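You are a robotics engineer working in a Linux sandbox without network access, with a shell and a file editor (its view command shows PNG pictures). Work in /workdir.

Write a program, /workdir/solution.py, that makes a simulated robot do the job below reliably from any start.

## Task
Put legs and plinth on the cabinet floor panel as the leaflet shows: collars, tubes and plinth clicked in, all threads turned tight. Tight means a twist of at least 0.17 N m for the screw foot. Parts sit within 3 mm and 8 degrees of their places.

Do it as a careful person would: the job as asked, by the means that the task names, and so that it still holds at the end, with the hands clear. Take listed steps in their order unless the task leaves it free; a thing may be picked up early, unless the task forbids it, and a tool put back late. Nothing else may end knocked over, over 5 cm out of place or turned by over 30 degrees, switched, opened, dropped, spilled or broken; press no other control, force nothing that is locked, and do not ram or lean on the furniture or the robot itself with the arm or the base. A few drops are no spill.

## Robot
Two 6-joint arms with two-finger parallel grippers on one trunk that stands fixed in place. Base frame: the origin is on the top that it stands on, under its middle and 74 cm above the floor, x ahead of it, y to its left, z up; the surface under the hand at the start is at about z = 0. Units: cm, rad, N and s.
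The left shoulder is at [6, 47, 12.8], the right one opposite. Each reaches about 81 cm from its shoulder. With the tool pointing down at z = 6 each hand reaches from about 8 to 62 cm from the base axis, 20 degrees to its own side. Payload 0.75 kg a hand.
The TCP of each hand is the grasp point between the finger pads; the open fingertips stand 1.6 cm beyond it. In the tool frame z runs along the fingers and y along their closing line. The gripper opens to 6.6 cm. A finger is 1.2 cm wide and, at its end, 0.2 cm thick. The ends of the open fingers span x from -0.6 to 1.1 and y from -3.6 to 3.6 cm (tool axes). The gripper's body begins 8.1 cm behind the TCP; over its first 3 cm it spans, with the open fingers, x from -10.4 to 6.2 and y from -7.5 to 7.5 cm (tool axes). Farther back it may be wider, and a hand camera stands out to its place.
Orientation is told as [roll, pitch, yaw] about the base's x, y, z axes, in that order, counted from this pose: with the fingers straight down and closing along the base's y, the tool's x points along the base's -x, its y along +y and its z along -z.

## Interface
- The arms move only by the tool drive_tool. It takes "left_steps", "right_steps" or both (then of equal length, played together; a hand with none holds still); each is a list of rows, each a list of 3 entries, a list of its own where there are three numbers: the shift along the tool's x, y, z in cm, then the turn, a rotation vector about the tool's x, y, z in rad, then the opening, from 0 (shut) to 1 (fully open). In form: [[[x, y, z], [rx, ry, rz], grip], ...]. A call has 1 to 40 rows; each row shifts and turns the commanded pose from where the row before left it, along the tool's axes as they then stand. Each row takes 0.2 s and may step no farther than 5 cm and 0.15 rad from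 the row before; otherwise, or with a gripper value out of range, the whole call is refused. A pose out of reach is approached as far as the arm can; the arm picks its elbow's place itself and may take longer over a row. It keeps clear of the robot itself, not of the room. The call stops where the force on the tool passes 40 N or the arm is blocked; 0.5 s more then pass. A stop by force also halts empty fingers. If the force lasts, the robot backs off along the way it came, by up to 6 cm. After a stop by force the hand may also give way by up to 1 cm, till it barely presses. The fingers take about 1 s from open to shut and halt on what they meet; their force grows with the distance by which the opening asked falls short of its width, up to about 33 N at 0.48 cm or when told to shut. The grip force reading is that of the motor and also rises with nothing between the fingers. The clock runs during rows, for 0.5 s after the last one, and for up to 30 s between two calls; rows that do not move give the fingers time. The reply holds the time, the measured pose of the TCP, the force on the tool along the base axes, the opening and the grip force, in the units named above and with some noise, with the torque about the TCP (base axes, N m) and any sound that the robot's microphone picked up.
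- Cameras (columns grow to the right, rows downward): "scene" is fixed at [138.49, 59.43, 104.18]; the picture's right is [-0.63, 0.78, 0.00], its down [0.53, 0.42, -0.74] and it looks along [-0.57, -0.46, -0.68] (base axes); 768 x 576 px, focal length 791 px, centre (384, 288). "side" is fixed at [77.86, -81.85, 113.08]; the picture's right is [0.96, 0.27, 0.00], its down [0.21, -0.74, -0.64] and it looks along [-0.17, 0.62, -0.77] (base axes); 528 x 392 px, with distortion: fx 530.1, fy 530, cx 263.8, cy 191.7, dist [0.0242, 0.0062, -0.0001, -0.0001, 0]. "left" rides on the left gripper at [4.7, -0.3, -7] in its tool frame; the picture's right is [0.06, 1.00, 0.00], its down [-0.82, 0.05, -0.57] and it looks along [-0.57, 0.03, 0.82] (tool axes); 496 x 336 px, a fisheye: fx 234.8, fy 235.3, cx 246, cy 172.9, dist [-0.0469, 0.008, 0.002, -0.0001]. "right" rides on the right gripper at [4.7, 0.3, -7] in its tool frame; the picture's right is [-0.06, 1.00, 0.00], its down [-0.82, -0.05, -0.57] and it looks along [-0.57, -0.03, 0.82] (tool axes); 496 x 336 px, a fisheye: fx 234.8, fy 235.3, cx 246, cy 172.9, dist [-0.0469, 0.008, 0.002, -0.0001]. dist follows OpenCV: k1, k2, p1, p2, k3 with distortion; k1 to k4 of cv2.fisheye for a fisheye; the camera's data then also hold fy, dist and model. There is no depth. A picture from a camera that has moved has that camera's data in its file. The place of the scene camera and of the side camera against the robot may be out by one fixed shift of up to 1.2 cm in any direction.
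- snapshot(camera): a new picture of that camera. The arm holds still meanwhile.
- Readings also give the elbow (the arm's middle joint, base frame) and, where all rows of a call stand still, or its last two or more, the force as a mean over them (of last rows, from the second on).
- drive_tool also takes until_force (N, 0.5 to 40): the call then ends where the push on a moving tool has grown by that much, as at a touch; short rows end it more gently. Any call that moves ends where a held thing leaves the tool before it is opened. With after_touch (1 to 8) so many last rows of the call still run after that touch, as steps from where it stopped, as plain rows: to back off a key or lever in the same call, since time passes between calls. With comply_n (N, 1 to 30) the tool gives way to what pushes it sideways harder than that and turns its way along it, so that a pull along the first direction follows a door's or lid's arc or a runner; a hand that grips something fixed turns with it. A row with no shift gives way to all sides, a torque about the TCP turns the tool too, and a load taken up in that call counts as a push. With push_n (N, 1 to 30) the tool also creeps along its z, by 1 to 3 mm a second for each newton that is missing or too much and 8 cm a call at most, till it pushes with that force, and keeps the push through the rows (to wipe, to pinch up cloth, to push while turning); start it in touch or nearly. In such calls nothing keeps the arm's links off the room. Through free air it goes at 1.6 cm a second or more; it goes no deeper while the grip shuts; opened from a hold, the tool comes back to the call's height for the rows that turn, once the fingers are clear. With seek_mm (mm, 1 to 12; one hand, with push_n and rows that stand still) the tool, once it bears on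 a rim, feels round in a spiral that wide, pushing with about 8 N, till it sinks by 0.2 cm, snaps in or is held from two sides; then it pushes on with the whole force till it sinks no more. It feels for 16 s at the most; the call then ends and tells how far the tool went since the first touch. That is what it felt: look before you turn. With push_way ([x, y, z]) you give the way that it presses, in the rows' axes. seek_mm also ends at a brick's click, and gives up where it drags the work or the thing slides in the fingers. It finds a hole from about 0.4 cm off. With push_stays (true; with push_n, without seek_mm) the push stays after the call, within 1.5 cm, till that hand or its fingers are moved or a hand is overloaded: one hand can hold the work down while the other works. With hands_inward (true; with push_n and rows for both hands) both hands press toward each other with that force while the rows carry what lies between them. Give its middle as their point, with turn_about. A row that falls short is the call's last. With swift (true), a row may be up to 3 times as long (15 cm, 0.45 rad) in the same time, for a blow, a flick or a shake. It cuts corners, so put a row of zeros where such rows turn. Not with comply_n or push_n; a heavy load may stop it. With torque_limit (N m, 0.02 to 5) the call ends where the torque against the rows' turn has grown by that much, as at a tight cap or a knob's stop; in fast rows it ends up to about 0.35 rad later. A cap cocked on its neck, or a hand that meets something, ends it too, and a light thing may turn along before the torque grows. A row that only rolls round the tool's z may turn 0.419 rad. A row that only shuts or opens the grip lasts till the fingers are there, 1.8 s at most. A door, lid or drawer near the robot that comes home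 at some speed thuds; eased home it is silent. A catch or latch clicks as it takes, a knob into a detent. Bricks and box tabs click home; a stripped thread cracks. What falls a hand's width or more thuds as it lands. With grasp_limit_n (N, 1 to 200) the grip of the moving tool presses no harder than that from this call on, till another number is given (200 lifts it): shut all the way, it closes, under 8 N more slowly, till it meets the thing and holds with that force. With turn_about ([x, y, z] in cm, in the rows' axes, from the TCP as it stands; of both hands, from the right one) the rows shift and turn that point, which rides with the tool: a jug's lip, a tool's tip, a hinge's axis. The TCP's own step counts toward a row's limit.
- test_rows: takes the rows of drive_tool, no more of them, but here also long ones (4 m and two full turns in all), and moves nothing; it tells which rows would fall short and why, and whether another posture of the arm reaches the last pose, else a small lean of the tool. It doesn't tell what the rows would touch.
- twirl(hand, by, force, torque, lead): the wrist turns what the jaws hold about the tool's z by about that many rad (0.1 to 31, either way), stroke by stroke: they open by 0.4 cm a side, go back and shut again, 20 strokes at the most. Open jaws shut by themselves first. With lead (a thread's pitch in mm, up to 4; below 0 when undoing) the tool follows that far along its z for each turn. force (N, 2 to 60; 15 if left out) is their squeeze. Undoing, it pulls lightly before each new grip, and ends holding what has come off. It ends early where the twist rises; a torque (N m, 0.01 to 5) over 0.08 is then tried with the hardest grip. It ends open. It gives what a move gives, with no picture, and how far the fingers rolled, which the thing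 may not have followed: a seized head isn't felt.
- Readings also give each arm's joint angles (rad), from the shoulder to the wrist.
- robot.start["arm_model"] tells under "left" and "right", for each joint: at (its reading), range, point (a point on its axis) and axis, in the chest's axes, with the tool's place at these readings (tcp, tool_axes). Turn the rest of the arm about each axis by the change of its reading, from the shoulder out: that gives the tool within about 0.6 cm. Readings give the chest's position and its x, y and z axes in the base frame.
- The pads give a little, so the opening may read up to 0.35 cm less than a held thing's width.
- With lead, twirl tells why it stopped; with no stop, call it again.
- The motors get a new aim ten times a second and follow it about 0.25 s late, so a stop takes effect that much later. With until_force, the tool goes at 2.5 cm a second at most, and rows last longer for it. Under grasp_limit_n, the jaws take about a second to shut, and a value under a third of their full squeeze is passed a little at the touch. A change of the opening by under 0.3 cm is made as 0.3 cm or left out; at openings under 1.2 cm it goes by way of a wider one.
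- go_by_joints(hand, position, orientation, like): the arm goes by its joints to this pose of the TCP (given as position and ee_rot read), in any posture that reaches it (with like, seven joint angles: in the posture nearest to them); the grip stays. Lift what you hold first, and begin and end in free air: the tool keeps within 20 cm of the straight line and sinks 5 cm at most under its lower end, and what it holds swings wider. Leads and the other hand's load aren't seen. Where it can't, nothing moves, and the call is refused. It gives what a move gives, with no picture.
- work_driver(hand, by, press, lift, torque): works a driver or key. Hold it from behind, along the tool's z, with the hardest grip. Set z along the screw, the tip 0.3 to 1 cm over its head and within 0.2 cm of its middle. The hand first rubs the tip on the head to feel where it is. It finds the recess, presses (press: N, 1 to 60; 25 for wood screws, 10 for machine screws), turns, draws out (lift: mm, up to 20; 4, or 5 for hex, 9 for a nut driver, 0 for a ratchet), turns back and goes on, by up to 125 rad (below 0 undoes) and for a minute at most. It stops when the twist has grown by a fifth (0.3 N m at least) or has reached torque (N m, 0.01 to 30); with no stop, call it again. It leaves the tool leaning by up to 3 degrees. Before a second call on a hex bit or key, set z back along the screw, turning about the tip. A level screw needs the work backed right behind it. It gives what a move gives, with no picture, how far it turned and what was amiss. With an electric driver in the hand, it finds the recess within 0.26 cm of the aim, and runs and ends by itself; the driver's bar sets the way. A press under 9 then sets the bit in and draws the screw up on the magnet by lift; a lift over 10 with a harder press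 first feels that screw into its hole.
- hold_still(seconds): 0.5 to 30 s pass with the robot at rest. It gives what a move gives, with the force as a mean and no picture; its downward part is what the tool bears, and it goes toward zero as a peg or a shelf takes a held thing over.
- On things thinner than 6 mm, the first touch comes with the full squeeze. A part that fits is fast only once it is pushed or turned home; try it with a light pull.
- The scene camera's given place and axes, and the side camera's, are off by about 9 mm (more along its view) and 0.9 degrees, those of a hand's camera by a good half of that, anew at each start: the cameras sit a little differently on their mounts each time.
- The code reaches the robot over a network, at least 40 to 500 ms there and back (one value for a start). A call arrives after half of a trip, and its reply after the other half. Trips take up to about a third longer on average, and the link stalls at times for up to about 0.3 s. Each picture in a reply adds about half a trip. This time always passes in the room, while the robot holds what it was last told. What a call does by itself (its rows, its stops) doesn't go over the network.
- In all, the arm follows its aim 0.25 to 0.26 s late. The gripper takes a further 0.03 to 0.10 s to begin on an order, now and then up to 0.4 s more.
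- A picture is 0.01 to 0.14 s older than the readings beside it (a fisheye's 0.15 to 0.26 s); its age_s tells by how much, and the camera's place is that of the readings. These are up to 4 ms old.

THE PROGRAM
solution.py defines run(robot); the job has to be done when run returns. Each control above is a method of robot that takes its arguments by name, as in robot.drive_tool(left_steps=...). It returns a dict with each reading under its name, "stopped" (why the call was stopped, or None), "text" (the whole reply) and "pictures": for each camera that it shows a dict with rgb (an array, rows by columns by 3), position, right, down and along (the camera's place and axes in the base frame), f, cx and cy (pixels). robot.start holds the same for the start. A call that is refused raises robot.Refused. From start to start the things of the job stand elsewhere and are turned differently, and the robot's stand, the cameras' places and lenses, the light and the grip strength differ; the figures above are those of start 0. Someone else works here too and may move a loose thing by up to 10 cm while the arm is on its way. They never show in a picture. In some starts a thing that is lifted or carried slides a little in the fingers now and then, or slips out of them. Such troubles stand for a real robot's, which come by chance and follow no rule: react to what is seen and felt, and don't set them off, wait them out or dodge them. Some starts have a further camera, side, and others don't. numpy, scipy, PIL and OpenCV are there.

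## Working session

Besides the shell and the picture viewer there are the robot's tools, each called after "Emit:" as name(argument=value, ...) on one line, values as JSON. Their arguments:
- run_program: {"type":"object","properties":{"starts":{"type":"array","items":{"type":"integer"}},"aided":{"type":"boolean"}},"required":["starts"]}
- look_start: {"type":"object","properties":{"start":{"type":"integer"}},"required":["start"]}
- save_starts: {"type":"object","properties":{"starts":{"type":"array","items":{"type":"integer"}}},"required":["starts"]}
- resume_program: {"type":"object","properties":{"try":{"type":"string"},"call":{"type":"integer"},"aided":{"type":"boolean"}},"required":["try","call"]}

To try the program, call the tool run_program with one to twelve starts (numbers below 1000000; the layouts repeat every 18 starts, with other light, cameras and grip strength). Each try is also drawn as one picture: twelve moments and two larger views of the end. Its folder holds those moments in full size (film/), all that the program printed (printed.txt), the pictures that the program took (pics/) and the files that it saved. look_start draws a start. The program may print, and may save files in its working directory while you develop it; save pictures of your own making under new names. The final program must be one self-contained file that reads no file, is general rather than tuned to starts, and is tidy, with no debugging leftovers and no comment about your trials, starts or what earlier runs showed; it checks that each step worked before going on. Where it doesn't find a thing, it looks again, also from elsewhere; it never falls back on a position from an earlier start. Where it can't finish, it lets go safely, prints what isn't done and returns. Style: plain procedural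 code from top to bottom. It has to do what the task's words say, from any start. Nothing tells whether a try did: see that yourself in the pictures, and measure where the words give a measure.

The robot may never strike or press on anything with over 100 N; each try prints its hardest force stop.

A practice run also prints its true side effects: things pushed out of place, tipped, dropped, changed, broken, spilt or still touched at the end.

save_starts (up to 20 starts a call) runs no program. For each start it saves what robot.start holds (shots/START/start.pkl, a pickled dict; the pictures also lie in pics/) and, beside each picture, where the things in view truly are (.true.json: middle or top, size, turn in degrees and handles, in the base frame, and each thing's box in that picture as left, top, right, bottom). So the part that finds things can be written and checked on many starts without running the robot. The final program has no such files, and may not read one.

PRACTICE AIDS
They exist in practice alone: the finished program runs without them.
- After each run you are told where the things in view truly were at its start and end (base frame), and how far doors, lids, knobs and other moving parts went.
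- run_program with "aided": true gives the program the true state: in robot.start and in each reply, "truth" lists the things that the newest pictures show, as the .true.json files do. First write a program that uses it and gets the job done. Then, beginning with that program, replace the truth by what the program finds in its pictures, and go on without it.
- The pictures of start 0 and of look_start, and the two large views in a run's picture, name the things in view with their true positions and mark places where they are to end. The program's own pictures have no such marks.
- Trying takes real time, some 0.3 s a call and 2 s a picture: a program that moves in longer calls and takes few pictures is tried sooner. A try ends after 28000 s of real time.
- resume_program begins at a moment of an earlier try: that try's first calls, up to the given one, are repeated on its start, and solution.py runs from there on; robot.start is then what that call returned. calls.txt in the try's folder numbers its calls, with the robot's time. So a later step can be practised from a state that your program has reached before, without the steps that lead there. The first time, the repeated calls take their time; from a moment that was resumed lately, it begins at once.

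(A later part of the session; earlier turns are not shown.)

```bash
cd /workdir && cat dev/p1_geom.py dev/p2_kin.py dev/p5_arm.py
```

```text
import itertools

import numpy as np
import cv2
from scipy.spatial import ConvexHull
from scipy.spatial.transform import Rotation

# ---------------------------------------------------------------- poses (cm, rad)

UP = np.array([0.0, 0.0, 1.0])
TOOL_DOWN = np.diag([-1.0, 1.0, -1.0])


def unit(v):
    return v / (np.linalg.norm(v, axis=-1, keepdims=True) + 1e-12)


def rot(w):
    return Rotation.from_rotvec(np.asarray(w, float)).as_matrix()


def rotvec(R):
    return Rotation.from_matrix(R).as_rotvec()


def pose(p=(0, 0, 0), R=None):
    T = np.eye(4)
    T[:3, 3] = p
    if R is not None:
        T[:3, :3] = R
    return T


def inv(T):
    return np.linalg.inv(T)


def frame(p, axes):
    """The pose at p whose axes are nearest to the three given ones."""
    u, _, vt = np.linalg.svd(np.array(axes, float).T)
    return pose(p, u @ vt)


def put(T, P):
    return np.asarray(P, float) @ T[:3, :3].T + T[:3, 3]


def nudged(T, d):
    """T shifted by d[:3] and turned about its own origin by d[3:], both in the outer frame."""
    return pose(T[:3, 3] + d[:3], rot(d[3:]) @ T[:3, :3])


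def shifted(T, d):
    return pose(T[:3, 3] + np.asarray(d, float), T[:3, :3])


def gap(A, B):
    """The nudge that takes pose B to pose A."""
    return np.r_[A[:3, 3] - B[:3, 3], rotvec(A[:3, :3] @ B[:3, :3].T)]


def yaw_of(T):
    return np.arctan2(T[1, 0], T[0, 0])


def lean_of(T):
    return np.arccos(np.clip(T[2, 2], -1, 1))


def wrap(a):
    return (a + np.pi) % (2 * np.pi) - np.pi


# ---------------------------------------------------------------- cameras

def camera_pose(pic):
    return frame(pic["position"], [pic["right"], pic["down"], pic["along"]])


def bend(pic, r):
    """Distance from the picture's centre, in focal lengths, of a ray at angle r to the axis."""
    k = pic.get("dist", np.zeros(5))
    if pic.get("model") == "fisheye":
        s = r * r
        return r * (1 + s * (k[0] + s * (k[1] + s * (k[2] + s * k[3]))))
    t = np.tan(np.minimum(r, 1.2))
    return t * (1 + t * t * (k[0] + t * t * k[1]))


def project(pic, P):
    """Pixels of points given in the camera's frame."""
    rho = np.hypot(P[..., 0], P[..., 1]) + 1e-9
    s = bend(pic, np.minimum(np.arctan2(rho, P[..., 2]), 1.7)) / rho
    return np.stack([pic["cx"] - 0.5 + pic["f"] * s * P[..., 0],
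                     pic["cy"] - 0.5 + pic.get("fy", pic["f"]) * s * P[..., 1]], -1)


def rays(pic, uv):
    """Unit rays in the camera's frame through pixels."""
    x = (uv[..., 0] + 0.5 - pic["cx"]) / pic["f"]
    y = (uv[..., 1] + 0.5 - pic["cy"]) / pic.get("fy", pic["f"])
    d = np.hypot(x, y) + 1e-9
    table = np.linspace(0, 1.5 if pic.get("model") == "fisheye" else 1.1, 1500)
    r = np.interp(d, bend(pic, table), table)
    return np.stack([np.sin(r) * x / d, np.sin(r) * y / d, np.cos(r)], -1)


def in_picture(pic, uv, margin=3):
    h, w = pic["rgb"].shape[:2]
    ok = (uv[..., 0] > margin) & (uv[..., 0] < w - 1 - margin) & (uv[..., 1] > margin) & (uv[..., 1] < h - 1 - margin)
    if pic.get("model") == "fisheye":
        ok &= np.hypot(uv[..., 0] - pic["cx"], uv[..., 1] - pic["cy"]) < 0.5 * w - 3 - margin
    return ok


def pixel_grid(pic, step):
    h, w = pic["rgb"].shape[:2]
    return np.stack(np.meshgrid(np.arange((step - 1) / 2, w, step), np.arange((step - 1) / 2, h, step)), -1)


def sample(image, uv):
    m = np.ascontiguousarray(uv, np.float32)
    return cv2.remap(image, m, None, cv2.INTER_LINEAR, borderMode=cv2.BORDER_REPLICATE)

# ---------------------------------------------------------------- the arms' kinematics

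JOINTS = [0, 1, 3, 4, 5, 6]


def arm_from_model(model, chest):
    points = put(chest, np.array(model["point"])[JOINTS])
    axes = unit(np.array(model["axis"])[JOINTS] @ chest[:3, :3].T)
    return {"at": np.array(model["at"])[JOINTS], "range": np.array(model["range"])[JOINTS],
            "points": points, "axes": axes, "tool": chest @ frame(model["tcp"], model["tool_axes"])}


def forward(arm, q):
    """The tool's pose and its Jacobian at joint angles q."""
    T = np.eye(4)
    points, axes = [], []
    for point, axis, R in zip(arm["points"], arm["axes"], rot(arm["axes"] * (q - arm["at"])[:, None])):
        points.append(put(T, point))
        axes.append(T[:3, :3] @ axis)
        T = T @ pose(point - R @ point, R)
    T = T @ arm["tool"]
    axes = np.array(axes)
    return T, np.vstack([np.cross(axes, T[:3, 3] - np.array(points)).T, axes.T])


def inverse(arm, T, q):
    """Joint angles near q for a tool pose, and how far they fall short of it."""
    scale = np.array([1, 1, 1, 20, 20, 20.0])
    for _ in range(60):
        now, J = forward(arm, q)
        e = gap(T, now) * scale
        if np.linalg.norm(e) < 1e-3:
            break
        J = J * scale[:, None]
        step = np.linalg.solve(J.T @ J + 0.3 * np.eye(6), J.T @ e)
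        q = np.clip(q + step * min(1, 0.3 / (np.abs(step).max() + 1e-9)), arm["range"][:, 0], arm["range"][:, 1])
        q[[2, 4]] = np.maximum(q[[2, 4]], [0.25, 0.05])
    return q, np.linalg.norm(e)


def read_pose(reply, hand):
    return pose(reply[hand + "_position"], Rotation.from_euler("xyz", reply[hand + "_ee_rot"]).as_matrix() @ TOOL_DOWN)


def read_joints(reply, hand):
    return np.array(reply[hand + "_joint angles"], float)[JOINTS]

# ---------------------------------------------------------------- knowing where a hand really is

class Setback(Exception):
    """A step went otherwise than planned."""


def succeeds(action, *arguments):
    """Carry out an action, and tell of any trouble instead of passing it on."""
    try:
        action(*arguments)
        return True
    except Exception as trouble:
        print(f"Setback: {trouble}.")
        trace("exception", None, trouble)
        return False


HANDS = ("left", "right")
FULL_WIDTH = 6.6
# What is unknown of an arm: its joints' offsets, a nudge of its base and a nudge of its tool.
ARM_SPREAD = np.r_[0.015, 0.025, 0.04, 0.06, 0.06, 0.06, 2.0, 2.0, 1.5, 0.008, 0.008, 0.02, [0.3] * 3, [0.015] * 3]


def corrected_model(model, errors):
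    base = nudged(pose(model["points"][1]), errors[6:12]) @ pose(-model["points"][1])
    return {"at": model["at"] - errors[:6], "range": model["range"], "points": put(base, model["points"]),
            "axes": model["axes"] @ base[:3, :3].T, "tool": base @ model["tool"] @ pose(errors[12:15], rot(errors[15:]))}


def new_arm(start, hand):
    model = arm_from_model(start["arm_model"][hand], frame(start["chest position"], start["chest axes"]))
    q = inverse(model, read_pose(start, hand), read_joints(start, hand))[0]
    mount = inv(read_pose(start, hand)) @ camera_pose(start["pictures"][hand])
    return {"hand": hand, "model": model, "real": model, "errors": np.zeros(18), "doubt": np.diag(ARM_SPREAD ** 2),
            "q": q, "aim": q, "q_seen": q, "told_mount": mount, "mount": mount, "width": start[hand + "_width"],
            "grip": 1.0, "held": None, "in_hand": None, "as_taken": None, "way": np.zeros(6), "in_step": False, "parked": False,
            "gain": 1.0, "carry": None}


def tool_pose(arm):
    return forward(arm["real"], arm["q"])[0]


def note(job, reply):
    """Take over the readings of a reply."""
    for arm in job["arms"].values():
        arm["q"] = inverse(arm["model"], read_pose(reply, arm["hand"]), read_joints(reply, arm["hand"]))[0]
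        arm["width"] = reply[arm["hand"] + "_width"]
        if arm["held"] is not None:
            arm["held"]["T"] = tool_pose(arm) @ arm["in_hand"]
    job["snaps"] += sum(line.startswith("heard") and ("snap" in line or "click" in line) for line in reply["text"].split("\n"))
    return reply


def camera_slopes(arm):
    C = tool_pose(arm) @ arm["mount"]
    return np.stack([gap(forward(corrected_model(arm["model"], arm["errors"] + 1e-4 * e), arm["q"])[0] @ arm["mount"], C) * 1e4
                     for e in np.eye(18)], 1)


def snapshot(job, camera):
    return picture(job["robot"].snapshot(camera=camera)["pictures"][camera])


def look(job, arm):
    """Take a picture with the hand's camera and fit the hand's pose, the panel and the loose parts to it.

    Returns the view: the picture, its camera's pose and all that it may show."""
    pic = snapshot(job, arm["hand"])
    arm["q"] = inverse(arm["model"], camera_pose(pic) @ inv(arm["told_mount"]), arm["q"])[0]
    moved = min(1.0, np.linalg.norm(arm["q"] - arm["q_seen"]))
    arm["doubt"][12:, 12:] += covariance(0.05, 0.002) * (moved + 0.05)
    arm["q_seen"] = arm["q"]
    H = camera_slopes(arm)
    spread = H @ arm["doubt"] @ H.T + covariance(0.02, 0.001)
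    guess = tool_pose(arm) @ arm["mount"]
    if arm["held"] is not None:
        arm["held"]["T"] = tool_pose(arm) @ arm["in_hand"]
    things = job["things"] + fingers(tool_pose(arm), arm["width"])
    used = [k for k, t in enumerate(job["things"]) if not t.get("held")]
    C, reaches, least_share = guess, (8, 5, 3, 2, 2), 0.19
    if np.trace(spread[3:, 3:]) > 0.015 ** 2:
        C, reaches, least_share = align_roughly(pic, guess, things, spread), (12, 8, 5, 3, 2, 2), 0.33
        things = job["things"] + fingers(C @ inv(arm["mount"]), arm["width"])
    judge_light(pic, C, things, arm["gain"])
    free = {k: things[k]["spread"] for k in used if "spread" in things[k] and "hole" not in things[k]}
    C, after, seen = fit(pic, C, things, spread, free, used, reaches)
    trace("look", arm, pic, C, things, seen, gap(C, guess))
    if share(seen) < least_share:
        arm["doubt"] += np.diag(ARM_SPREAD ** 2) / 4
        raise Setback(f"the {arm['hand']} hand's picture does not match the kit")
    for j, k in enumerate(free):
        things[k]["spread"] = after[6 + 6 * j:12 + 6 * j, 6 + 6 * j:12 + 6 * j] + level(0.03, 1e-4 if things[k]["kind"] in ROUND else 0.003)
    for t, counts in zip(things, seen):
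        t["seen"] = counts
    gain = arm["doubt"] @ H.T @ np.linalg.inv(spread)
    arm["errors"] = arm["errors"] + gain @ gap(C, guess)
    arm["doubt"] = arm["doubt"] - gain @ (spread - after[:6, :6]) @ gain.T
    arm["real"], arm["gain"] = corrected_model(arm["model"], arm["errors"]), pic["gain"]
    return pic, C, job["things"] + fingers(C @ inv(arm["mount"]), arm["width"])


def look_from_afar(job, camera):
    """Take a picture with a fixed camera and fit that camera's pose and the panel's to it. Returns the view."""
    pic, things = snapshot(job, camera), list(job["things"])
    judge_light(pic, camera_pose(pic), things)
    used = [k for k, t in enumerate(things) if not t.get("held")]
    C, _, seen = fit(pic, camera_pose(pic), things, covariance(2, 0.025), {0: job["panel"]["spread"]}, used, (24, 16, 12, 8, 5, 3, 2, 2))
    trace("look", None, pic, C, things, seen, gap(C, camera_pose(pic)))
    judge_light(pic, C, things)
    return pic, C, things


def shows(view, part):
    """Whether a view shows the part where it is believed to be: most of its outline, or for a black part its whole body."""
    pic, C, things = view
    trace("shows", None, part["kind"], part["seen"])
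    if part["kind"] not in ROUND:
        return part["seen"][1] >= (0.3 if part["kind"] == "clip" else 0.15) * part["seen"][0] - 2
    if part["seen"][1] > max(6, 0.5 * part["seen"][0]):
        return True
    uv = project(pic, put(inv(C) @ part["T"], outline(part, C[:3, 3])[:, :3]))
    uv = np.stack(np.meshgrid(*np.linspace(uv.min(0), uv.max(0), 40).T), -1)
    own = (render(pic, C, things, uv)[2] == next(k for k, t in enumerate(things) if t is part)) & in_picture(pic, uv)
    own = cv2.erode(own.astype(np.uint8), np.ones((3, 3))) > 0
    dark = sample(pic["image"], uv).mean(2)[own] < 72 * pic["gain"].mean()
    trace("fill", None, part["kind"], part["seen"], own.sum(), dark.sum())
    return len(dark) > 100 and dark.mean() > 0.8


def refit(view, part, spread, reaches=(20, 14, 9, 6, 4, 3, 2, 2)):
    """Fit one part's pose to a view. Returns the covariance of that pose."""
    pic, C, things = view
    before = part["T"]  # dev
    k = next(k for k, t in enumerate(things) if t is part)
    _, after, seen = fit(pic, C, things, covariance(1e-3, 1e-4), {k: spread}, [k], reaches)
    part["seen"] = seen[k]
    trace("refit", None, pic, C, things, seen, gap(part["T"], before))
    return after[6:, 6:]


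def slide_spread(tool, part):
    """The covariance of a held part's pose: it may slide between the pads and pivot about them, and a clip may turn."""
    T = part["T"]
    lever = T[:3, 3] - (tool @ PAD)[:3, 3]
    ways = [np.r_[tool[:3, i] * s, 0, 0, 0] for i, s in enumerate((0.2, 0.04, 0.2))]
    ways += [np.r_[np.cross(tool[:3, i], lever), tool[:3, i]] * s for i, s in enumerate((0.006, 0.06, 0.006))]
    ways += [np.r_[0, 0, 0, T[:3, 2]] * 0.04 * (part["kind"] == "clip")]
    return np.array(ways).T @ np.array(ways)


def centred(kind, in_hand):
    """A part's pose in the hand after the fingers have drawn it to their middle and set it square to them."""
    if kind == "plinth":
        turn = np.cross(in_hand[:3, 0], np.array([0, np.sign(in_hand[1, 0]), 0]))
    else:
        turn = np.cross(in_hand[:3, 2], [0, -in_hand[1, 2], 0])
    at = put(in_hand, GRIP_AT[kind])
    return pose(at * [1, 0, 1], rot(turn)) @ pose(-at) @ in_hand


def look_at_held(job, arm):
    """Look, and measure how the held part sits in the fingers."""
    part = arm["held"]
    view = look(job, arm)
    tool = view[1] @ inv(arm["mount"])
    part["T"] = tool @ arm["as_taken"]
    spread = refit(view, part, slide_spread(tool, part))
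    if part["kind"] == "plinth":
        refit(look_from_afar(job, "scene"), part, spread + covariance(0.01, 1e-4), (5, 3, 2, 2))
    arm["in_hand"] = inv(tool) @ part["T"]
```

```bash
cd /workdir && cat dev/p6_move.py dev/p7_plan.py
```

```text
# ---------------------------------------------------------------- moving soft joints

SHOULDER = np.eye(6)[1]
STIFFNESS = np.array([105.0, 260.0, 330.0, 38.0, 100.0, 5.0])


def rows_through(arm, aims, rest=0, pace=1.0):
    """The rows that take the commanded pose through the given joint angles, with `rest` still rows at the end."""
    rows, T = [], forward(arm["model"], arm["aim"])[0]
    for aim in aims:
        start = arm["aim"]
        rates = np.array([forward(arm["model"], q)[1] @ (aim - start) for q in np.linspace(start, aim, 5)])
        shift, turn = np.linalg.norm(rates.reshape(-1, 2, 3), axis=2).max(0)
        n = int(max(shift / 3.2, turn / 0.11, np.abs(aim - start).max() / 0.11) / pace) + 1
        for i in range(1, n + 1):
            before, T = T, forward(arm["model"], start + (aim - start) * i / n)[0]
            step = inv(before) @ T
            rows.append([step[:3, 3].tolist(), rotvec(step[:3, :3]).tolist(), arm["grip"]])
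        arm["aim"] = aim
    return rows + [[[0, 0, 0], [0, 0, 0], arm["grip"]]] * rest


def play(job, arm, rows, **options):
    for i in range(0, len(rows), 40):
        try:
            reply = note(job, job["robot"].drive_tool(**{arm["hand"] + "_steps": rows[i:i + 40]}, **options))
        except job["robot"].Refused as refusal:
            arm["aim"], arm["in_step"] = arm["q"], False
            raise Setback(refusal)
        trace("drive", arm, reply)
        if reply["stopped"]:
            arm["aim"], arm["in_step"] = arm["q"], False
            break
    return reply


def drive(job, arm, aims, rest=0, pace=1.0, **options):
    return play(job, arm, rows_through(arm, aims, rest, pace), **options)


def get_in_step(job, arm):
    """Command a whole pose once, so that the program knows exactly where the rows' steps begin."""
    T = forward(arm["model"], arm["aim"])[0]
    try:
        note(job, job["robot"].go_by_joints(hand=arm["hand"], position=T[:3, 3].tolist(), like=np.insert(arm["aim"], 2, 0).tolist(),
                                            orientation=Rotation.from_matrix(T[:3, :3] @ TOOL_DOWN).as_euler("xyz").tolist()))
        arm["in_step"] = True
    except job["robot"].Refused as refusal:
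        print(f"Going on from the readings: {refusal}")


def set_grip(job, arm, width, rest=1, **options):
    arm["grip"] = float(np.clip(width / FULL_WIDTH, 0, 1))
    return drive(job, arm, [], rest, **options)


def slack(arm, q):
    """How far each joint's aim must lie from q to bear the arm's weight, and how far beyond that to overcome friction."""
    T = forward(arm["model"], q)[0]
    wrist = T[:3, 3] - 16 * T[:3, 2] - arm["model"]["points"][1]
    r = np.hypot(wrist[0], wrist[1])
    return (-np.array([0, 0.007 + 0.0004 * r, 0.006 + 0.00012 * r, 0, -0.002, 0]),
            np.array([0.002, 0.009 + 0.00027 * r, 0.008, 0.003, 0.004, 0.003]))


def leading_aims(arm, qs):
    """The aims for going from the first of the given joint angles through the others, each leading by the joint's friction."""
    aims = []
    for before, q in zip(qs, qs[1:]):
        weight, friction = slack(arm, q)
        arm["way"] = np.where(np.abs(q - before) > 0.002, np.sign(q - before), arm["way"])
        aims.append(q + weight + arm["way"] * friction)
    return aims


def follow(job, arm, qs, rest=0):
    return drive(job, arm, leading_aims(arm, [arm["q"]] + qs), rest)


def solve(arm, T, near=None):
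    q, short = inverse(arm["real"], T, arm["q"] if near is None else near)
    if not short < 1.5:
        raise Setback(f"the {arm['hand']} arm does not reach {T[:3, 3].round(1)}")
    return q


def line_to(arm, T, step=1.0):
    """Joint angles along the straight line from the tool's pose to T."""
    now, q, qs = tool_pose(arm), arm["q"], []
    d = gap(T, now)
    n = int(max(np.linalg.norm(d[:3]) / step, np.linalg.norm(d[3:]) / 0.1)) + 1
    for i in range(1, n + 1):
        q = solve(arm, nudged(now, d * i / n), q)
        qs.append(q)
    return qs


def slopes_at(arm, q, in_hand):
    """The pose of a frame that rides with the tool, and its Jacobian."""
    T, J = forward(arm["real"], q)
    P = T @ in_hand
    return P, np.vstack([J[:3] + np.cross(J[3:].T, P[:3, 3] - T[:3, 3]).T, J[3:]])


def lowered_to(arm, in_hand, height):
    """The joint angles at which the shoulder alone has brought a frame in the hand to a height."""
    q = arm["q"]
    for _ in range(3):
        P, J = slopes_at(arm, q, in_hand)
        q = q + SHOULDER * (height - P[2, 3]) / J[2, 1]
    return q


def trim(job, arm, in_hand, goal, allowed, landing=False, tries=5):
    """Bring a frame in the hand to its goal by small moves, made as far as may be by the joints that stick least.

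    With `landing` it is only lined up, so that lowering the shoulder will bring it there. Returns what is left of the way."""
    for attempt in range(tries + 1):
        P, J = slopes_at(arm, lowered_to(arm, in_hand, goal[2, 3]) if landing else arm["q"], in_hand)
        e = gap(goal, P)
        trace("trim", arm, e)
        if np.abs(e / allowed).max() < 1 or attempt == tries:
            return e
        A, moving = J / allowed[:, None], np.ones(6, bool)
        for j, least in ((1, 0 if landing else 0.012), (0, 0.003), (2, 0.004), (3, 0.0015), (4, 0.0015), (5, 0.003), (5, 0)):
            step = np.linalg.solve((A * moving).T @ (A * moving) + np.diag([2e4, 3e3, 3e3, 500, 500, 500]), (A * moving).T @ (e / allowed))
            moving[j] &= abs(step[j]) >= least
        if landing:
            step[1] = 0
        way = np.where(step != 0, np.sign(step), arm["way"])
        way[1] = np.sign(step[1])
        aim = arm["aim"] + step + (way - arm["way"]) * slack(arm, arm["q"])[1]
        arm["way"] = way
        drive(job, arm, [aim], 1)


def bear_down(job, arm, q, point, force, rest=1):
    """Aim so that the hand, held at q, presses straight down on a point with about that force."""
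    T, J = forward(arm["real"], q)
    torque = -force * (J[2] + J[3:].T @ np.cross(point - T[:3, 3], UP)) / 100
    weight, friction = slack(arm, q)
    arm["way"] = SHOULDER * (force > 0)
    return drive(job, arm, [q + weight + arm["way"] * friction + torque / STIFFNESS], rest, 0.5)


def approach(azimuth, tilt):
    """The tool's axes when it points down and, by `tilt`, toward `azimuth`, with the fingers closing level."""
    return Rotation.from_euler("ZY", np.stack(np.broadcast_arrays(azimuth, -tilt), -1)).as_matrix() @ TOOL_DOWN


def bearing(arm, p):
    d = np.asarray(p)[:2] - arm["real"]["points"][1][:2]
    return np.arctan2(d[1], d[0])


def to_wrist(arm, T):
    """The way from the shoulder to the wrist with the tool at T."""
    wrist = put(inv(arm["real"]["tool"]), arm["real"]["points"][4])
    return T[..., :3, :3] @ wrist + T[..., :3, 3] - arm["real"]["points"][1]


def stretch(arm, T):
    return np.linalg.norm(to_wrist(arm, T), axis=-1)


def posture(arm, T):
    """With the tool at T: the level direction in which the arm reaches out, and the slopes of its upper arm and forearm."""
    w = to_wrist(arm, T)
    links = np.linalg.norm(np.diff(arm["real"]["points"][[1, 2, 4]], axis=0), axis=1).sum()
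    slope, fold = np.arcsin(unit(w)[..., 2]), np.arccos(np.minimum(stretch(arm, T) / links, 1))
    return unit(w * [1, 1, 0]), slope + fold, slope - fold


def elbow_clearance(job, arm, T):
    """How far the upper arm's outer end stays from the leaflet's room with the tool at T."""
    out, slope, _ = posture(arm, T)
    along = out * np.cos(slope)[..., None] + UP * np.sin(slope)[..., None]
    return np.min([distance(job["kept_clear"], arm["real"]["points"][1] + r * along) for r in (24, 30)], 0)


def wrist_bend(arm, T):
    """How far the wrist stays from straight, where it could not turn freely, while the tool comes down to T."""
    (out, _, slope), z = posture(arm, T), T[..., :3, 2]
    pitch = (z * out).sum(-1) * np.sin(slope) - z[..., 2] * np.cos(slope)
    return np.hypot(np.cross(out, z)[..., 2], np.maximum(pitch, 0)) * (pitch > -0.2)


def held_points(arm):
    if arm["held"] is None:
        return np.zeros((0, 3))
    return put(arm["in_hand"], outline(arm["held"], np.array([0, 0, 1e3]))[::4, :3])


def obstacles(job, *but):
    return [t for t in job["things"] if not t.get("held") and not any(t is b for b in but)] + job["kept_clear"]


def clearances(job, arm, poses):
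    """How far the hand and its load stay from everything at each of the tool's poses."""
    points = np.vstack([hand_points(max(arm["width"], arm["grip"] * FULL_WIDTH)), held_points(arm)])
    return distance(obstacles(job), np.array([put(T, points) for T in poses])).min(1)


def path_clearance(job, arm, qs):
    steps = [qs[0]] + [a + (b - a) * f for a, b in zip(qs, qs[1:])
                       for f in np.linspace(0, 1, int(np.abs(b - a).max() / 0.05) + 2)[1:]]
    return clearances(job, arm, [forward(arm["real"], q)[0] for q in steps]).min()


def travel(job, arm, T, rest=1, margin=2.5):
    """Go to T by the joints, raising the arm on the way as far as is needed to stay clear, and come down at the end."""
    if not arm["in_step"]:
        get_in_step(job, arm)
    start, goal = arm["q"], solve(arm, T, np.array([bearing(arm, T[:3, 3]), 0.5, 1.2, 0, 1.2, 0]))
    margin = min(margin, path_clearance(job, arm, [start]) - 0.3, path_clearance(job, arm, [goal]) - 0.3)
    for lift in np.arange(0.05, 0.5, 0.05):
        qs = [start - (lift - 0.05) * SHOULDER, goal - lift * SHOULDER, goal][int(lift < 0.06):]
        if path_clearance(job, arm, [start] + qs) > margin:
            break
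    return follow(job, arm, qs, rest)

# ---------------------------------------------------------------- choosing how to hold a part

PAD = pose([0.3, 0, 0.8])
GRIP_AT = {"collar": [0, 0, 2.9], "tube": [0, 0, 4.2], "foot": [0, 0, 3.6], "clip": [0, 0, 1.15], "plinth": [-2.2, 0, 5.3]}
GRIP_WIDTH = {"collar": 4.26, "tube": 3.33, "foot": 5.1, "clip": 4.48, "plinth": 1.2}
ROUND = ("collar", "tube", "foot")
# Over the panel's face: where a part's origin meets its seat, and where it ends.
MOUTH = {"collar": 0.0, "tube": 2.36, "clip": 8.54, "foot": 8.54, "plinth": 3.96}
HOME = {"collar": -1.0, "tube": 0.4, "clip": 2.36, "foot": 5.9, "plinth": 2.7}
SOCKET = np.array([-3.4, 0, 0])
TILTS = np.arange(0, 1.01, 0.1)
AZIMUTHS = np.radians(np.arange(0, 360, 7.5))
FULL_STRETCH = 59.6
# What one more carry weighs against an awkward grip.
DETOUR = 1.8


def opening(kind):
    return min(FULL_WIDTH, GRIP_WIDTH[kind] + 1.8)


def grasp_poses(kind, where, azimuths, tilts):
    azimuths, tilts = np.broadcast_arrays(azimuths, tilts)
    T = np.tile(pose(put(where, GRIP_AT[kind])), (azimuths.size, 1, 1))
    T[:, :3, :3] = approach(yaw_of(where) + azimuths.ravel(), tilts.ravel())
    return (T @ inv(PAD)).reshape(azimuths.shape + (4, 4))


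def least_distance(things, T, points):
    return distance(things, points @ T[:, :3, :3].transpose(0, 2, 1) + T[:, None, :3, 3]).min(1)


def hand_clearance(things, T, width):
    """For tool poses: how far the fingers' blades stay from what stands about, and the rest of the hand from everything."""
    near = [t for t in things if distance([t], T[:, :3, 3]).min() < 16]
    blades = np.vstack([BLADE_POINTS + [0, width / 2, 0], BLADE_POINTS * [1, -1, 1] - [0, width / 2, 0]])
    standing = [t for t in near if t["kind"] not in ("panel", "board") and distance([t], T[:1, :3, 3])[0] < 8]
    return np.minimum(least_distance(standing, T, blades), least_distance(near, T, hand_points(width, False)))


def grasp_costs(job, arm, part, where, rise=3.0, without=()):
    """How awkward it is to hold a part at a pose, by azimuth from its own x axis and by tilt; the hand must also rise."""
    kind, p = part["kind"], where[:3, 3]
    T = grasp_poses(kind, where, AZIMUTHS[:, None], TILTS)
    spare = FULL_STRETCH - np.maximum(stretch(arm, T), stretch(arm, T + pose(rise * UP) - np.eye(4)))
    swing, bent = wrap(yaw_of(where) + AZIMUTHS[:, None] - bearing(arm, p)), wrist_bend(arm, T)
    elbow = elbow_clearance(job, arm, T)
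    ok = (spare > 0) & (np.abs(swing) < 1.25) & (bent > 0.22) & (elbow > 1.8)
    if kind == "plinth":
        ok &= np.abs(np.cos(AZIMUTHS[:, None])) < 0.01
    cost = np.full(spare.shape, np.inf)
    if ok.any():
        things = [t for t in obstacles(job, part, *without) if "hole" not in t or np.linalg.norm(t["T"][:2, 3] - p[:2]) > 1]
        clear = hand_clearance(things, T[ok], opening(kind))
        if kind == "clip":
            lug = {"kind": "lug", "T": where, "shape": part["shape"][1:]}
            clear = np.minimum(clear, 2 * hand_clearance([lug], T[ok], GRIP_WIDTH[kind]) + 0.6)
        if kind == "plinth":
            clear = np.minimum(clear, least_distance([thing(kind, where)], T[ok], BODY_POINTS))
        cost[ok] = np.where(clear > 0.3, 1.5 * np.maximum(2.0 - clear, 0) ** 2 + 0.25 * np.maximum(3.0 - spare[ok], 0) ** 2, np.inf)
    return cost + 0.5 * swing ** 2 + 0.6 * (TILTS - 0.25) ** 2 + 15 * np.maximum(0.45 - bent, 0) ** 2 + 0.4 * np.maximum(3.5 - elbow, 0) ** 2


def both_hands(job, part, where, **options):
    return np.array([grasp_costs(job, job["arms"][hand], part, where, **options) for hand in HANDS])


def by_grip(kind, costs):
    """Costs by what stays the same during a carry: the hand, the tilt and, unless the part is round, the azimuth."""
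    return costs.min(-2, keepdims=True) if kind in ROUND else costs


def least_by_grip(kind, stops):
    return np.min([by_grip(kind, costs) for _, costs in stops], 0)


def cheapest_carry(job, part, here, goal, there):
    """The best way to take a part to a pose, given the costs of holding it where it is and there."""
    total = here + by_grip(part["kind"], there)
    h, i, k = np.unravel_index(total.argmin(), total.shape)
    j = there[h, :, k].argmin() if part["kind"] in ROUND else i
    return {"arm": job["arms"][HANDS[h]], "part": part, "goal": goal, "cost": total.min(),
            "tilt": TILTS[k], "from": AZIMUTHS[i], "to": AZIMUTHS[j], "grip": (h, i, k)}


def loose_parts(job, kind=None):
    return [t for t in job["things"] if t["kind"] in GRIP_AT and kind in (None, t["kind"]) and "hole" not in t]


def free_spots(job, part, points):
    """The poses, at those of the points, where a part can stand apart from the others."""
    P = footing(job, points)
    others = [dict(t, shape=t["shape"][3:]) if t is job["board"] else t for t in obstacles(job, part, job["panel"])]
    free = np.min([distance(others, P + h * UP) for h in (0.5, 3.5)], 0) > 4.5
    return [pose(p, rot(UP * yaw_of(part["T"]))) for p in P[free]]


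def spots_on_panel(job, part):
    points = np.array([(x, y, 0) for x in np.arange(-7.5, 6, 2.0) for y in np.arange(-8, 6.1, 1.4)])
    return free_spots(job, part, put(job["panel"]["T"], points[np.linalg.norm(points[:, None] - HOLES, axis=2).min(1) > 5]))


def spots_aside(job, part):
    """Free poses on the mat beside the panel, and on the table beside the board."""
    points = [(x, side * y, 0) for x in np.arange(-16, 9, 4.0) for y in (26, 31, 36.5, 44.5) for side in (-1, 1)]
    return free_spots(job, part, put(job["board"]["T"], points))


def relays(job, part, at_goal):
    """Stops on the panel where a part can change hands or be gripped anew, with their costs up to the goal by one more stop at most."""
    kind, spots = part["kind"], []
    for spot in spots_on_panel(job, part):
        at_spot = both_hands(job, part, spot)
        for steps in [0] if kind in ROUND else range(len(AZIMUTHS)):
            spots.append((nudged(spot, np.r_[0, 0, 0, UP * steps * AZIMUTHS[1]]), np.roll(at_spot, -steps, 1)))
    stops = []
    for _ in range(2):
        onward = least_by_grip(kind, [(None, at_goal)] + stops)
        stops = [(spot, costs + DETOUR + (costs + onward).min()) for spot, costs in spots]
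    return stops


def plan_clearing(job, parts, onward, to_beat):
    """The carry that takes a neighbour out of the way of one of the parts, if that brings the whole cost under `to_beat`."""
    options = []
    for count in (1, 2):
        for part in parts:
            near = [t for t in loose_parts(job) if t["kind"] in KIT and t is not part and not apart(t["T"][:3, 3], [part], 14)]
            for others in itertools.combinations(near, count):
                after = (both_hands(job, part, part["T"], without=others) + onward).min() + count * DETOUR
                if after < to_beat:
                    costs = [both_hands(job, other, other["T"]).min() for other in others]
                    options.append((after + min(costs), part, others, others[np.argmin(costs)]))
        if np.isfinite(min([to_beat] + [option[0] for option in options])):
            break
    cost, part, others, other = min(options, key=lambda option: option[0], default=(np.inf, None, None, None))
    if not cost < to_beat:
        return None
    source, here, carries = other["T"], both_hands(job, other, other["T"]), []
    for spot in spots_aside(job, other):
        there = both_hands(job, other, spot)
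        carry = cheapest_carry(job, other, here, spot, there)
        if carry["cost"] < to_beat:
            other["T"] = spot
            carry["cost"] += (both_hands(job, part, part["T"], without=[t for t in others if t is not other]) + onward).min()
            carry["cost"] += 0.3 * sum(min((both_hands(job, t, t["T"]) + onward).min(), 8) for t in parts if t is not part)
            carry["cost"] += 0.3 * np.minimum(there.min((0, 1))[::3], 3).sum()
            other["T"] = source
            carries.append(carry)
    return min((carry for carry in carries if np.isfinite(carry["cost"])), key=lambda carry: carry["cost"], default=None)


def plan_putting_down(job, carry):
    """The way to the handiest place where a part can be left as it is held; the plinth goes back in its stand."""
    part, here = carry["part"], np.full((len(HANDS), len(AZIMUTHS), len(TILTS)), np.inf)
    here[carry["grip"]] = 0
    spots = [carry["source"]] if part["kind"] == "plinth" else spots_on_panel(job, part) + spots_aside(job, part)
    carries = [cheapest_carry(job, part, here, spot, both_hands(job, part, spot)) for spot in spots]
    return min(carries + [dict(carry, goal=carry["source"], to=carry["from"], cost=1e3)], key=lambda c: c["cost"])


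def next_carry(job, parts, goal):
    """The next carry on the way of one of the parts to the goal: there, to a stop on the panel, or of a neighbour."""
    if not parts:
        raise Setback("a part is not to be found")
    kind = parts[0]["kind"]
    at_goal = both_hands(job, parts[0], goal, rise=MOUTH[kind] - HOME[kind] + 1)
    heres = [both_hands(job, part, part["T"]) for part in parts]
    stops = [(goal, at_goal)]
    if (np.array(heres) + by_grip(kind, at_goal)).min() > DETOUR and kind != "plinth":
        stops += relays(job, parts[0], at_goal)
    carry = min((cheapest_carry(job, part, here, *stop) for part, here in zip(parts, heres) for stop in stops), key=lambda c: c["cost"])
    onward = least_by_grip(kind, stops)
    if carry["cost"] > onward.min() + DETOUR:
        carry = plan_clearing(job, parts, onward, carry["cost"]) or carry
    if not np.isfinite(carry["cost"]):
        raise Setback(f"no hand can take a {kind} to its place")
    return dict(carry, last=carry["goal"] is goal)
```

```bash
cd /workdir && cat dev/p8_steps.py dev/devtools.py
```

```text
# ---------------------------------------------------------------- taking and setting down

# Where a part is tried on its seat in turn: away from the shoulder, and across.
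PECKS = 0.22 * np.array([(0, 0, 0), (-1, 0, 0), (1, 0, 0), (0, 1, 0), (0, -1, 0), (0, 0, 0), (-1.8, 0, 0), (-1, 1, 0), (-1, -1, 0), (1, 1, 0), (1, -1, 0)])


def above(arm, T, height):
    """T raised by a height, and drawn toward the shoulder as far as the arm's reach asks for."""
    T = shifted(T, height * UP)
    a = bearing(arm, T[:3, 3])
    return shifted(T, -max(0, stretch(arm, T) - FULL_STRETCH) * 1.1 * np.array([np.cos(a), np.sin(a), 0]))


def rise(job, arm, height):
    """Lift the hand straight up, as nearly as the arm can."""
    qs = [arm["q"]]
    for h in np.linspace(0, max(height, 0.5), int(max(height, 0.5)) + 2)[1:]:
        qs.append(inverse(arm["real"], above(arm, tool_pose(arm), h), qs[-1])[0])
    follow(job, arm, qs[1:])


def lift_clear(job, arm):
    """Lift the hand straight up till it and its load are well clear of everything."""
    heights = np.arange(3, 14)
    clear = clearances(job, arm, [above(arm, tool_pose(arm), h) for h in heights])
    rise(job, arm, heights[np.argmax(clear >= min(3, clear.max()))])


def park(job, arm):
    p = arm["model"]["points"][1] * [1, 0.78, 0] + [35, 0, 24]
    travel(job, arm, pose(p, approach(bearing(arm, p), 0)), 0)
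    arm["parked"] = True


def make_way(job, arm):
    for other in job["arms"].values():
        if other is not arm and not other["parked"]:
            park(job, other)
    arm["parked"] = False


def look_for(job, arm, part):
    if not shows(look(job, arm), part):
        raise Setback(f"a {part['kind']} is not where it was seen")


def grips(arm, kind):
    return abs(arm["width"] - GRIP_WIDTH[kind] + 0.1) < 0.4


def check_hold(arm):
    if arm["width"] < 0.6:
        raise Setback(f"a {arm['held']['kind']} has slipped out of the {arm['hand']} hand")


def take(job, carry):
    """Come down on a part with open fingers, grip it and lift it."""
    arm, part, azimuth, tilt = carry["arm"], carry["part"], carry["from"], carry["tilt"]
    kind = part["kind"]
    make_way(job, arm)
    arm["grip"] = opening(kind) / FULL_WIDTH
    travel(job, arm, above(arm, grasp_poses(kind, part["T"], azimuth, tilt), 6))
    look_for(job, arm, part)
    for height in (3, 0):
        follow(job, arm, line_to(arm, above(arm, grasp_poses(kind, part["T"], azimuth, tilt), height)), 1)
        look_for(job, arm, part)
    trim(job, arm, PAD, grasp_poses(kind, part["T"], azimuth, tilt) @ PAD, np.array([0.2, 0.2, 0.2, 0.025, 0.025, 0.04]))
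    set_grip(job, arm, 0, 1, grasp_limit_n=200)
    if not grips(arm, kind):
        raise Setback(f"the {arm['hand']} hand has no proper hold of a {kind}")
    arm["held"], arm["in_hand"], part["held"] = part, centred(kind, inv(tool_pose(arm)) @ part["T"]), True
    arm["as_taken"], arm["carry"] = arm["in_hand"], dict(carry, source=part["T"])
    trace("took", arm, kind, arm["width"], part["seen"], arm["in_hand"][:3, 3])
    lift_clear(job, arm)
    check_hold(arm)


def let_go(job, arm):
    part = arm["held"]
    bear_down(job, arm, arm["q"], part["T"][:3, 3], 0, 0)
    arm["held"], part["held"] = None, False
    set_grip(job, arm, opening(part["kind"]))


def turned_to_suit(carry, goal):
    """The goal of a round part turned about its axis, so that the hand gets there from the planned side."""
    if carry["part"]["kind"] not in ROUND:
        return goal
    along = inv(carry["arm"]["in_hand"])[:3, 1]
    return pose(goal[:3, 3], rot(UP * (yaw_of(goal) + carry["to"] + np.pi / 2 - np.arctan2(along[1], along[0]))))


def bring_over(job, carry, goal, height):
    """Bring the held part to a height over a pose."""
    arm = carry["arm"]
    travel(job, arm, above(arm, turned_to_suit(carry, goal) @ inv(arm["in_hand"]), height))
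    check_hold(arm)


def land(job, arm, goal, allowed, depth):
    """Line the held part up over a pose and lower it by the shoulder, to a depth under it if nothing is in the way."""
    follow(job, arm, line_to(arm, shifted(goal @ inv(arm["in_hand"]), 0.8 * UP)), 1)
    trim(job, arm, arm["in_hand"], goal, allowed, True)
    weight, friction = slack(arm, arm["q"])
    aim = arm["aim"].copy()
    aim[1] = (lowered_to(arm, arm["in_hand"], goal[2, 3] - depth) + weight + friction)[1] + 0.005
    arm["way"][1] = 1
    drive(job, arm, [aim], 1, 0.2)
    trace("landed", arm, arm["held"]["kind"], gap(arm["held"]["T"], goal))
    check_hold(arm)


def set_down(job, carry):
    """Stand the held part on a free spot."""
    arm, part = carry["arm"], carry["part"]
    bring_over(job, carry, carry["goal"], 3)
    succeeds(look_at_held, job, arm)
    goal = turned_to_suit(carry, carry["goal"])
    land(job, arm, goal, np.array([0.4, 0.4, 0.4, 0.025, 0.025, 0.05]), 0.3)
    for _ in range(2):
        if part["T"][2, 3] > goal[2, 3] + 0.2:
            drive(job, arm, [arm["aim"] + 0.01 * SHOULDER], 2)
    let_go(job, arm)
    part["T"] = pose(np.r_[part["T"][:2, 3], goal[2, 3]], rot(UP * yaw_of(part["T"])))
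    part["spread"] = level(0.3, 1e-3 if part["kind"] in ROUND else 0.04)
    lift_clear(job, arm)


# ---------------------------------------------------------------- putting parts in their seats

def seat(job, kind, hole, height=None):
    """Where a part belongs, or that pose at another height over the panel."""
    panel = job["panel"]["T"]
    height = HOME[kind] if height is None else height
    if kind != "plinth":
        return panel @ pose(HOLES[hole] + height * UP)
    a, b = (put(inv(panel) @ part_in(job, "clip", h)["T"], SOCKET) for h in (0, 2))
    return panel @ pose(np.r_[(a + b)[:2] / 2, height], rot(UP * np.arctan2(a[0] - b[0], b[1] - a[1])))


def part_in(job, kind, hole):
    return next((t for t in job["things"] if t["kind"] == kind and t.get("hole") == hole), None)


def unsettle_panel(job):
    job["panel"]["spread"] = job["panel"]["spread"] + level(0.25, 0.015)


def press_home(job, arm, goal, clicks):
    """Press the held part down harder and harder, till the job's count of clicks has passed `clicks`.

    The elbow's aim is eased so that the force that is read stays upright."""
    hand = arm["hand"]
    reply = bear_down(job, arm, solve(arm, goal @ inv(arm["in_hand"])), goal[:3, 3], 4, 2)
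    out = np.array([np.cos(bearing(arm, goal[:3, 3])), np.sin(bearing(arm, goal[:3, 3])), 0])
    for force in (9, 14, 19, 23, 26, 29, 31, 33, 35, 36, 37, 37, 37):
        if job["snaps"] > clicks or reply["stopped"]:
            break
        read = np.array(reply[hand + "_mean force"])
        trace("press", arm, gap(arm["held"]["T"], goal)[:3], read)
        J = slopes_at(arm, arm["q"], arm["in_hand"])[1]
        torque = -J[2] * np.clip(force - read[2], -3, 7) + 0.7 * (out @ J[:3]) * (read @ out) * [0, 1, 1, 0, 0, 0]
        reply = drive(job, arm, [arm["aim"] + torque / 100 / STIFFNESS], 3)
    trace("pressed", arm, job["snaps"] - clicks, gap(arm["held"]["T"], goal)[:3], reply.get(hand + "_mean force"))


def put_in(job, carry, hole):
    """Lead the held part into its seat, peck by peck, and take it as far down as it goes."""
    arm, part = carry["arm"], carry["part"]
    kind = part["kind"]
    allowed = np.array([0.08, 0.08, 0.08, 0.02, 0.02, 0.1 if kind in ROUND else 0.015])
    if kind == "plinth":
        allowed[3:] = 0.01, 0.02, 0.004
    clicks = job["snaps"]
    for n, peck in enumerate(PECKS):
        bring_over(job, carry, seat(job, kind, hole, MOUTH[kind]), 2 if n else 3)
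        if peck.any():
            look(job, arm)
        else:
            look_at_held(job, arm)
        trace("checkpoint", arm, job, f"{kind}{hole}_{n}", carry)
        entry = turned_to_suit(carry, seat(job, kind, hole, MOUTH[kind]))
        land(job, arm, shifted(entry, rot(UP * bearing(arm, entry[:3, 3])) @ peck), allowed, 0.6)
        unsettle_panel(job)
        for _ in range(2):
            if part["T"][2, 3] > entry[2, 3] - 0.45:
                drive(job, arm, [arm["aim"] - 0.04 * slopes_at(arm, arm["q"], arm["in_hand"])[1][2] / STIFFNESS], 2)
                trace("pushed", arm, gap(part["T"], entry))
        if part["T"][2, 3] < entry[2, 3] - 0.42:
            goal = turned_to_suit(carry, seat(job, kind, hole, HOME[kind] + THREAD * (kind == "foot")))
            follow(job, arm, line_to(arm, goal @ inv(arm["in_hand"]), 0.5), 1)
            trace("lowered", arm, gap(part["T"], goal))
            if kind in ("clip", "foot"):
                bear_down(job, arm, solve(arm, goal @ inv(arm["in_hand"])), goal[:3, 3], 2)
                trace("lowered", arm, gap(part["T"], goal))
                if part["T"][2, 3] < goal[2, 3] + 0.35:
                    return goal
            else:
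                press_home(job, arm, goal, clicks)
                bear_down(job, arm, arm["q"], goal[:3, 3], 0)
        if job["snaps"] > clicks and kind not in ("clip", "foot"):
            return turned_to_suit(carry, seat(job, kind, hole))
        bear_down(job, arm, arm["q"], entry[:3, 3], 0, 0)
        rise(job, arm, entry[2, 3] + 1.5 - part["T"][2, 3])
    raise Setback(f"a {kind} does not go into its seat")


def straighten_clip(job, arm, hole):
    """Turn the held clip on its tube till its lug points at the plinth's edge."""
    clip = arm["held"]
    for _ in range(3):
        look_at_held(job, arm)
        off = wrap(yaw_of(job["panel"]["T"]) - yaw_of(clip["T"]))
        trace("clip off", arm, np.degrees(off), gap(clip["T"], seat(job, "clip", hole)))
        if abs(off) < 0.012:
            break
        trim(job, arm, arm["in_hand"], nudged(clip["T"], np.r_[0, 0, 0, UP * off]), np.array([0.1, 0.1, 0.1, 0.02, 0.02, 0.006]), tries=3)


def fit_part(job, kind, hole):
    """Bring a loose part of a kind to a hole's leg, by as many carries as it takes, and leave it in its seat."""
    for _ in range(6):
        carry = next_carry(job, loose_parts(job, kind), seat(job, kind, hole))
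        arm, part = carry["arm"], carry["part"]
        trace("carry", arm, carry)
        take(job, carry)
        if not carry["last"]:
            set_down(job, carry)
            continue
        goal = put_in(job, carry, hole)
        if kind == "clip":
            straighten_clip(job, arm, hole)
        let_go(job, arm)
        part["T"], part["hole"] = pose(seat(job, kind, hole)[:3, 3] * [1, 1, 0] + goal[2, 3] * UP, rot(UP * yaw_of(part["T"]))), hole
        if kind == "clip":
            refit(look(job, arm), part, covariance([0.03, 0.03, 0.1], [1e-3, 1e-3, 0.05]))
            trace("clip is", arm, gap(part["T"], seat(job, "clip", hole)))
        return lift_clear(job, arm)
    raise Setback(f"a {kind} does not get to its place")

# ---- development only
import pickle, os, time
np.set_printoptions(precision=2, suppress=True, linewidth=200)
import builtins
def print(*a):
    with open("log.txt", "a") as f: builtins.print(*a, file=f)
LOG = {"checkpoints": True, "n": 0, "t": 0, "verbose": 1, "calls": 0}
def overlay(pic,C,things,used=None,s=2):
    im=cv2.resize((255*(pic['rgb'][...,::-1]/255.)**.75).astype('u1'),None,fx=s,fy=s,interpolation=cv2.INTER_CUBIC).copy()
    used=[k for k,t in enumerate(things) if t['kind']!='finger'] if used is None else used
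    e=visible_edges(pic,C,things,used)
    if len(e['uv'])==0: return im
    off,f=find_edges(pic,e,2)
    for uv,o,ff in zip(e['uv'],off,f):
        cv2.rectangle(im,tuple(np.floor((uv+.5)*s-.5).astype(int)),tuple(np.floor((uv+.5)*s+.5).astype(int)),(0,255,0) if ff and abs(o)<1 else (0,0,255),-1)
    return im
def sixs(g): return f"{g[:3]} {np.round(np.degrees(g[3:]),1)}"
def trace(what, arm, *a):
    if what in ("look", "refit"):
        pic, C, things, seen, g = a
        LOG["n"] += 1
        os.makedirs("ov", exist_ok=True)
        cv2.imwrite(f"ov/{LOG['n']:03d}_{what}.jpg", overlay(pic, C, things))
        pickle.dump(({k: v for k, v in pic.items() if k != "image"}, C, [{k: v for k, v in t.items() if k != "shape"} for t in things],
                     {k: v for k, v in arm.items() if k != "held"} if arm else None), open(f"ov/{LOG['n']:03d}.pkl", "wb"))
        print(f"  {what} #{LOG['n']} t={LOG['t']} seen {seen.sum(0).round()} change {sixs(g)} gain {pic['gain'].mean():.2f}")
    elif what == "drive":
        r = a[0]; LOG["t"] = r["t"]
        extra = [l for l in r["text"].split("\n") if not l.startswith(("left_", "right_", "chest", "t:", "left joints", "right joints", "stop"))]
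        if extra or r["stopped"] or LOG["verbose"] > 1:
            print("  drive t", r["t"], tool_pose(arm)[:3, 3], "F", r[arm["hand"] + "_ft_force"], "w", arm["width"], (r["stopped"] or "")[:90], extra)
    elif what == "checkpoint":
        if LOG.get("checkpoints") and a[1].endswith("_0"):
            a[0]["carry"] = a[2]; checkpoint(a[0], a[1])
    elif what == "carry":
        c = a[0]; print(f"CARRY t={LOG['t']}", arm["hand"], c["part"]["kind"], c["part"]["T"][:3, 3], "->", c["goal"][:3, 3], {k: round(float(c[k]), 2) for k in ("cost", "tilt", "from", "to")})
    elif what == "trim":
        if LOG["verbose"]: print("    trim", sixs(a[0]))
    elif what == "exception":
        if not isinstance(a[0], Setback):
            import traceback; print("".join(traceback.format_exception(type(a[0]), a[0], a[0].__traceback__)))
    elif what == "step":
        checkpoint(a[0], "before_" + a[1])
    else:
        print(" ", what, *a)
def true_world():
    K=pose([59.2,5.5,2.7])
    w=[thing('panel',K),thing('board',K)]
    for p in [(66.7,-20.5),(58.9,-29.5),(51.1,-20.5),(43.3,-29.5)]: w.append(thing('collar',pose([*p,.9])))
    for p in [(66.7,-29.5),(58.9,-20.5),(51.1,-29.5),(43.3,-20.5)]: w.append(thing('tube',pose([*p,.9])))
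    for p in [(52.5,31.7),(43.8,31.7),(52.5,40.7),(43.8,40.7)]: w.append(thing('foot',pose([*p,.9])))
    for p in [(64.5,31.7),(64.5,40.7)]: w.append(thing('clip',pose([*p,.9])))
    w.append(thing('plinth',pose([44.1,5.5,3.6])))
    return w
def truth(job, kind=None, cam="scene"):
    r = job["robot"].snapshot(camera=cam)
    for t in r.get("truth", []):
        if kind is None or kind in t["name"]: print("   TRUTH", t["name"], t["centre"], "yaw", t["yaw"], "tilt", t["tilt"])
def checkpoint(job, name):
    r = job["robot"].hold_still(seconds=0.5); note(job, r)
    while os.path.exists(f"cp_{name}.pkl"): name += "x"
    pickle.dump({k: v for k, v in job.items() if k != "robot"}, open(f"cp_{name}.pkl", "wb"))
    print("CHECKPOINT", name, "t", r["t"])
def restore(robot, path):
    job = pickle.load(open(path, "rb")); job["robot"] = robot
    for t in job["things"]: t["shape"] = SHAPES[t["kind"]]; t["T"] = frame(t["T"][:3, 3], t["T"][:3, :3].T)
    note(job, robot.start)
    return job

def dev_job(robot):
    job = {"robot": robot, "snaps": 0, "arms": {h: new_arm(robot.start, h) for h in HANDS}, "things": true_world()}
    K = job["things"][0]["T"]
    job["kept_clear"] = [{"kind": "leaflet", "T": K, "shape": [box((-55, x), (-26, 26), (-3, z), ROOM) for x, z in ((-24.5, 6), (-30, 15), (-36, 24))]}]
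    for arm in job["arms"].values():
        arm["mount"], share = fit_mount(picture(robot.start["pictures"][arm["hand"]]), arm["mount"], arm["width"])
    return job
def warm_up(job):
    job["panel"], job["board"] = job["things"][:2]
    for hand, s in (("left", 1), ("right", -1)):
        arm = job["arms"][hand]
        for p, t in (([52, 14 * s, 18], .5), ([44, 5.5 + 28 * s, 22], 0.1)):
            travel(job, arm, pose(p, approach(bearing(arm, p), t)), 2); look(job, arm)
        park(job, arm)
    for t in job["things"]:
        if t["kind"] != "board": t["spread"] = level(0.15, 1e-3 if t["kind"] in ROUND else 0.01)
NAMES = {"collar": ("leg collar", 1.68), "tube": ("leg tube", 4.07), "foot": ("screw foot", 2.0), "clip": ("plinth clip", .8)}
def survey_by_truth(job):
    seen = job["robot"].snapshot(camera="scene")["truth"]
    for kind, (name, h) in NAMES.items():
        true = [t for t in seen if t["name"] == name]
        mine = [t for t in job["things"] if t["kind"] == kind]
        def mid(m): return put(m["T"], [-1.0 * (kind == "clip"), 0, h])
        while true and mine:
            t, m = min(((t, m) for t in true for m in mine), key=lambda p: np.linalg.norm(mid(p[1]) - p[0]["centre"]))
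            true = [x for x in true if x is not t]; mine = [x for x in mine if x is not m]
            d = np.array(t["centre"]) - mid(m)
            if np.linalg.norm(d) > .6 or t["tilt"] > 8:
                print("   MOVED", kind, mid(m), t["centre"], "yaw", t["yaw"], "tilt", t["tilt"])
                if t["tilt"] > 8: return False
                if "hole" not in m:
                    m["T"] = pose(np.array(t["centre"]) - [-1.0 * (kind == "clip"), 0, h]); m["spread"] = level(.3, 1e-3 if kind in ROUND else .1)
    return True
def dev_recover(job):
    for arm in job["arms"].values():
        if arm["parked"]: continue
        print("   recover: width", arm["width"], "at", tool_pose(arm)[:3, 3])
        if arm["held"] is not None:
            arm["held"]["held"] = False; arm["held"] = None
        set_grip(job, arm, max(arm["width"] + 1.5, 5)); rise(job, arm, 6); park(job, arm)
    return survey_by_truth(job)
def snapshot(job, camera):
    r = job["robot"].snapshot(camera=camera); LOG["truth"] = r.get("truth", [])
    return picture(r["pictures"][camera])
def true_near(job, name, p):
    c = [t for t in LOG.get("truth", []) if name in t["name"]]
    return min(c, key=lambda t: np.linalg.norm(np.array(t["centre"]) - p)) if c else None
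def resumed(robot, path):
    job = restore(robot, path)
    for arm in job["arms"].values(): arm.setdefault("as_taken", arm["in_hand"]); arm.setdefault("carry", None)
    return job
```

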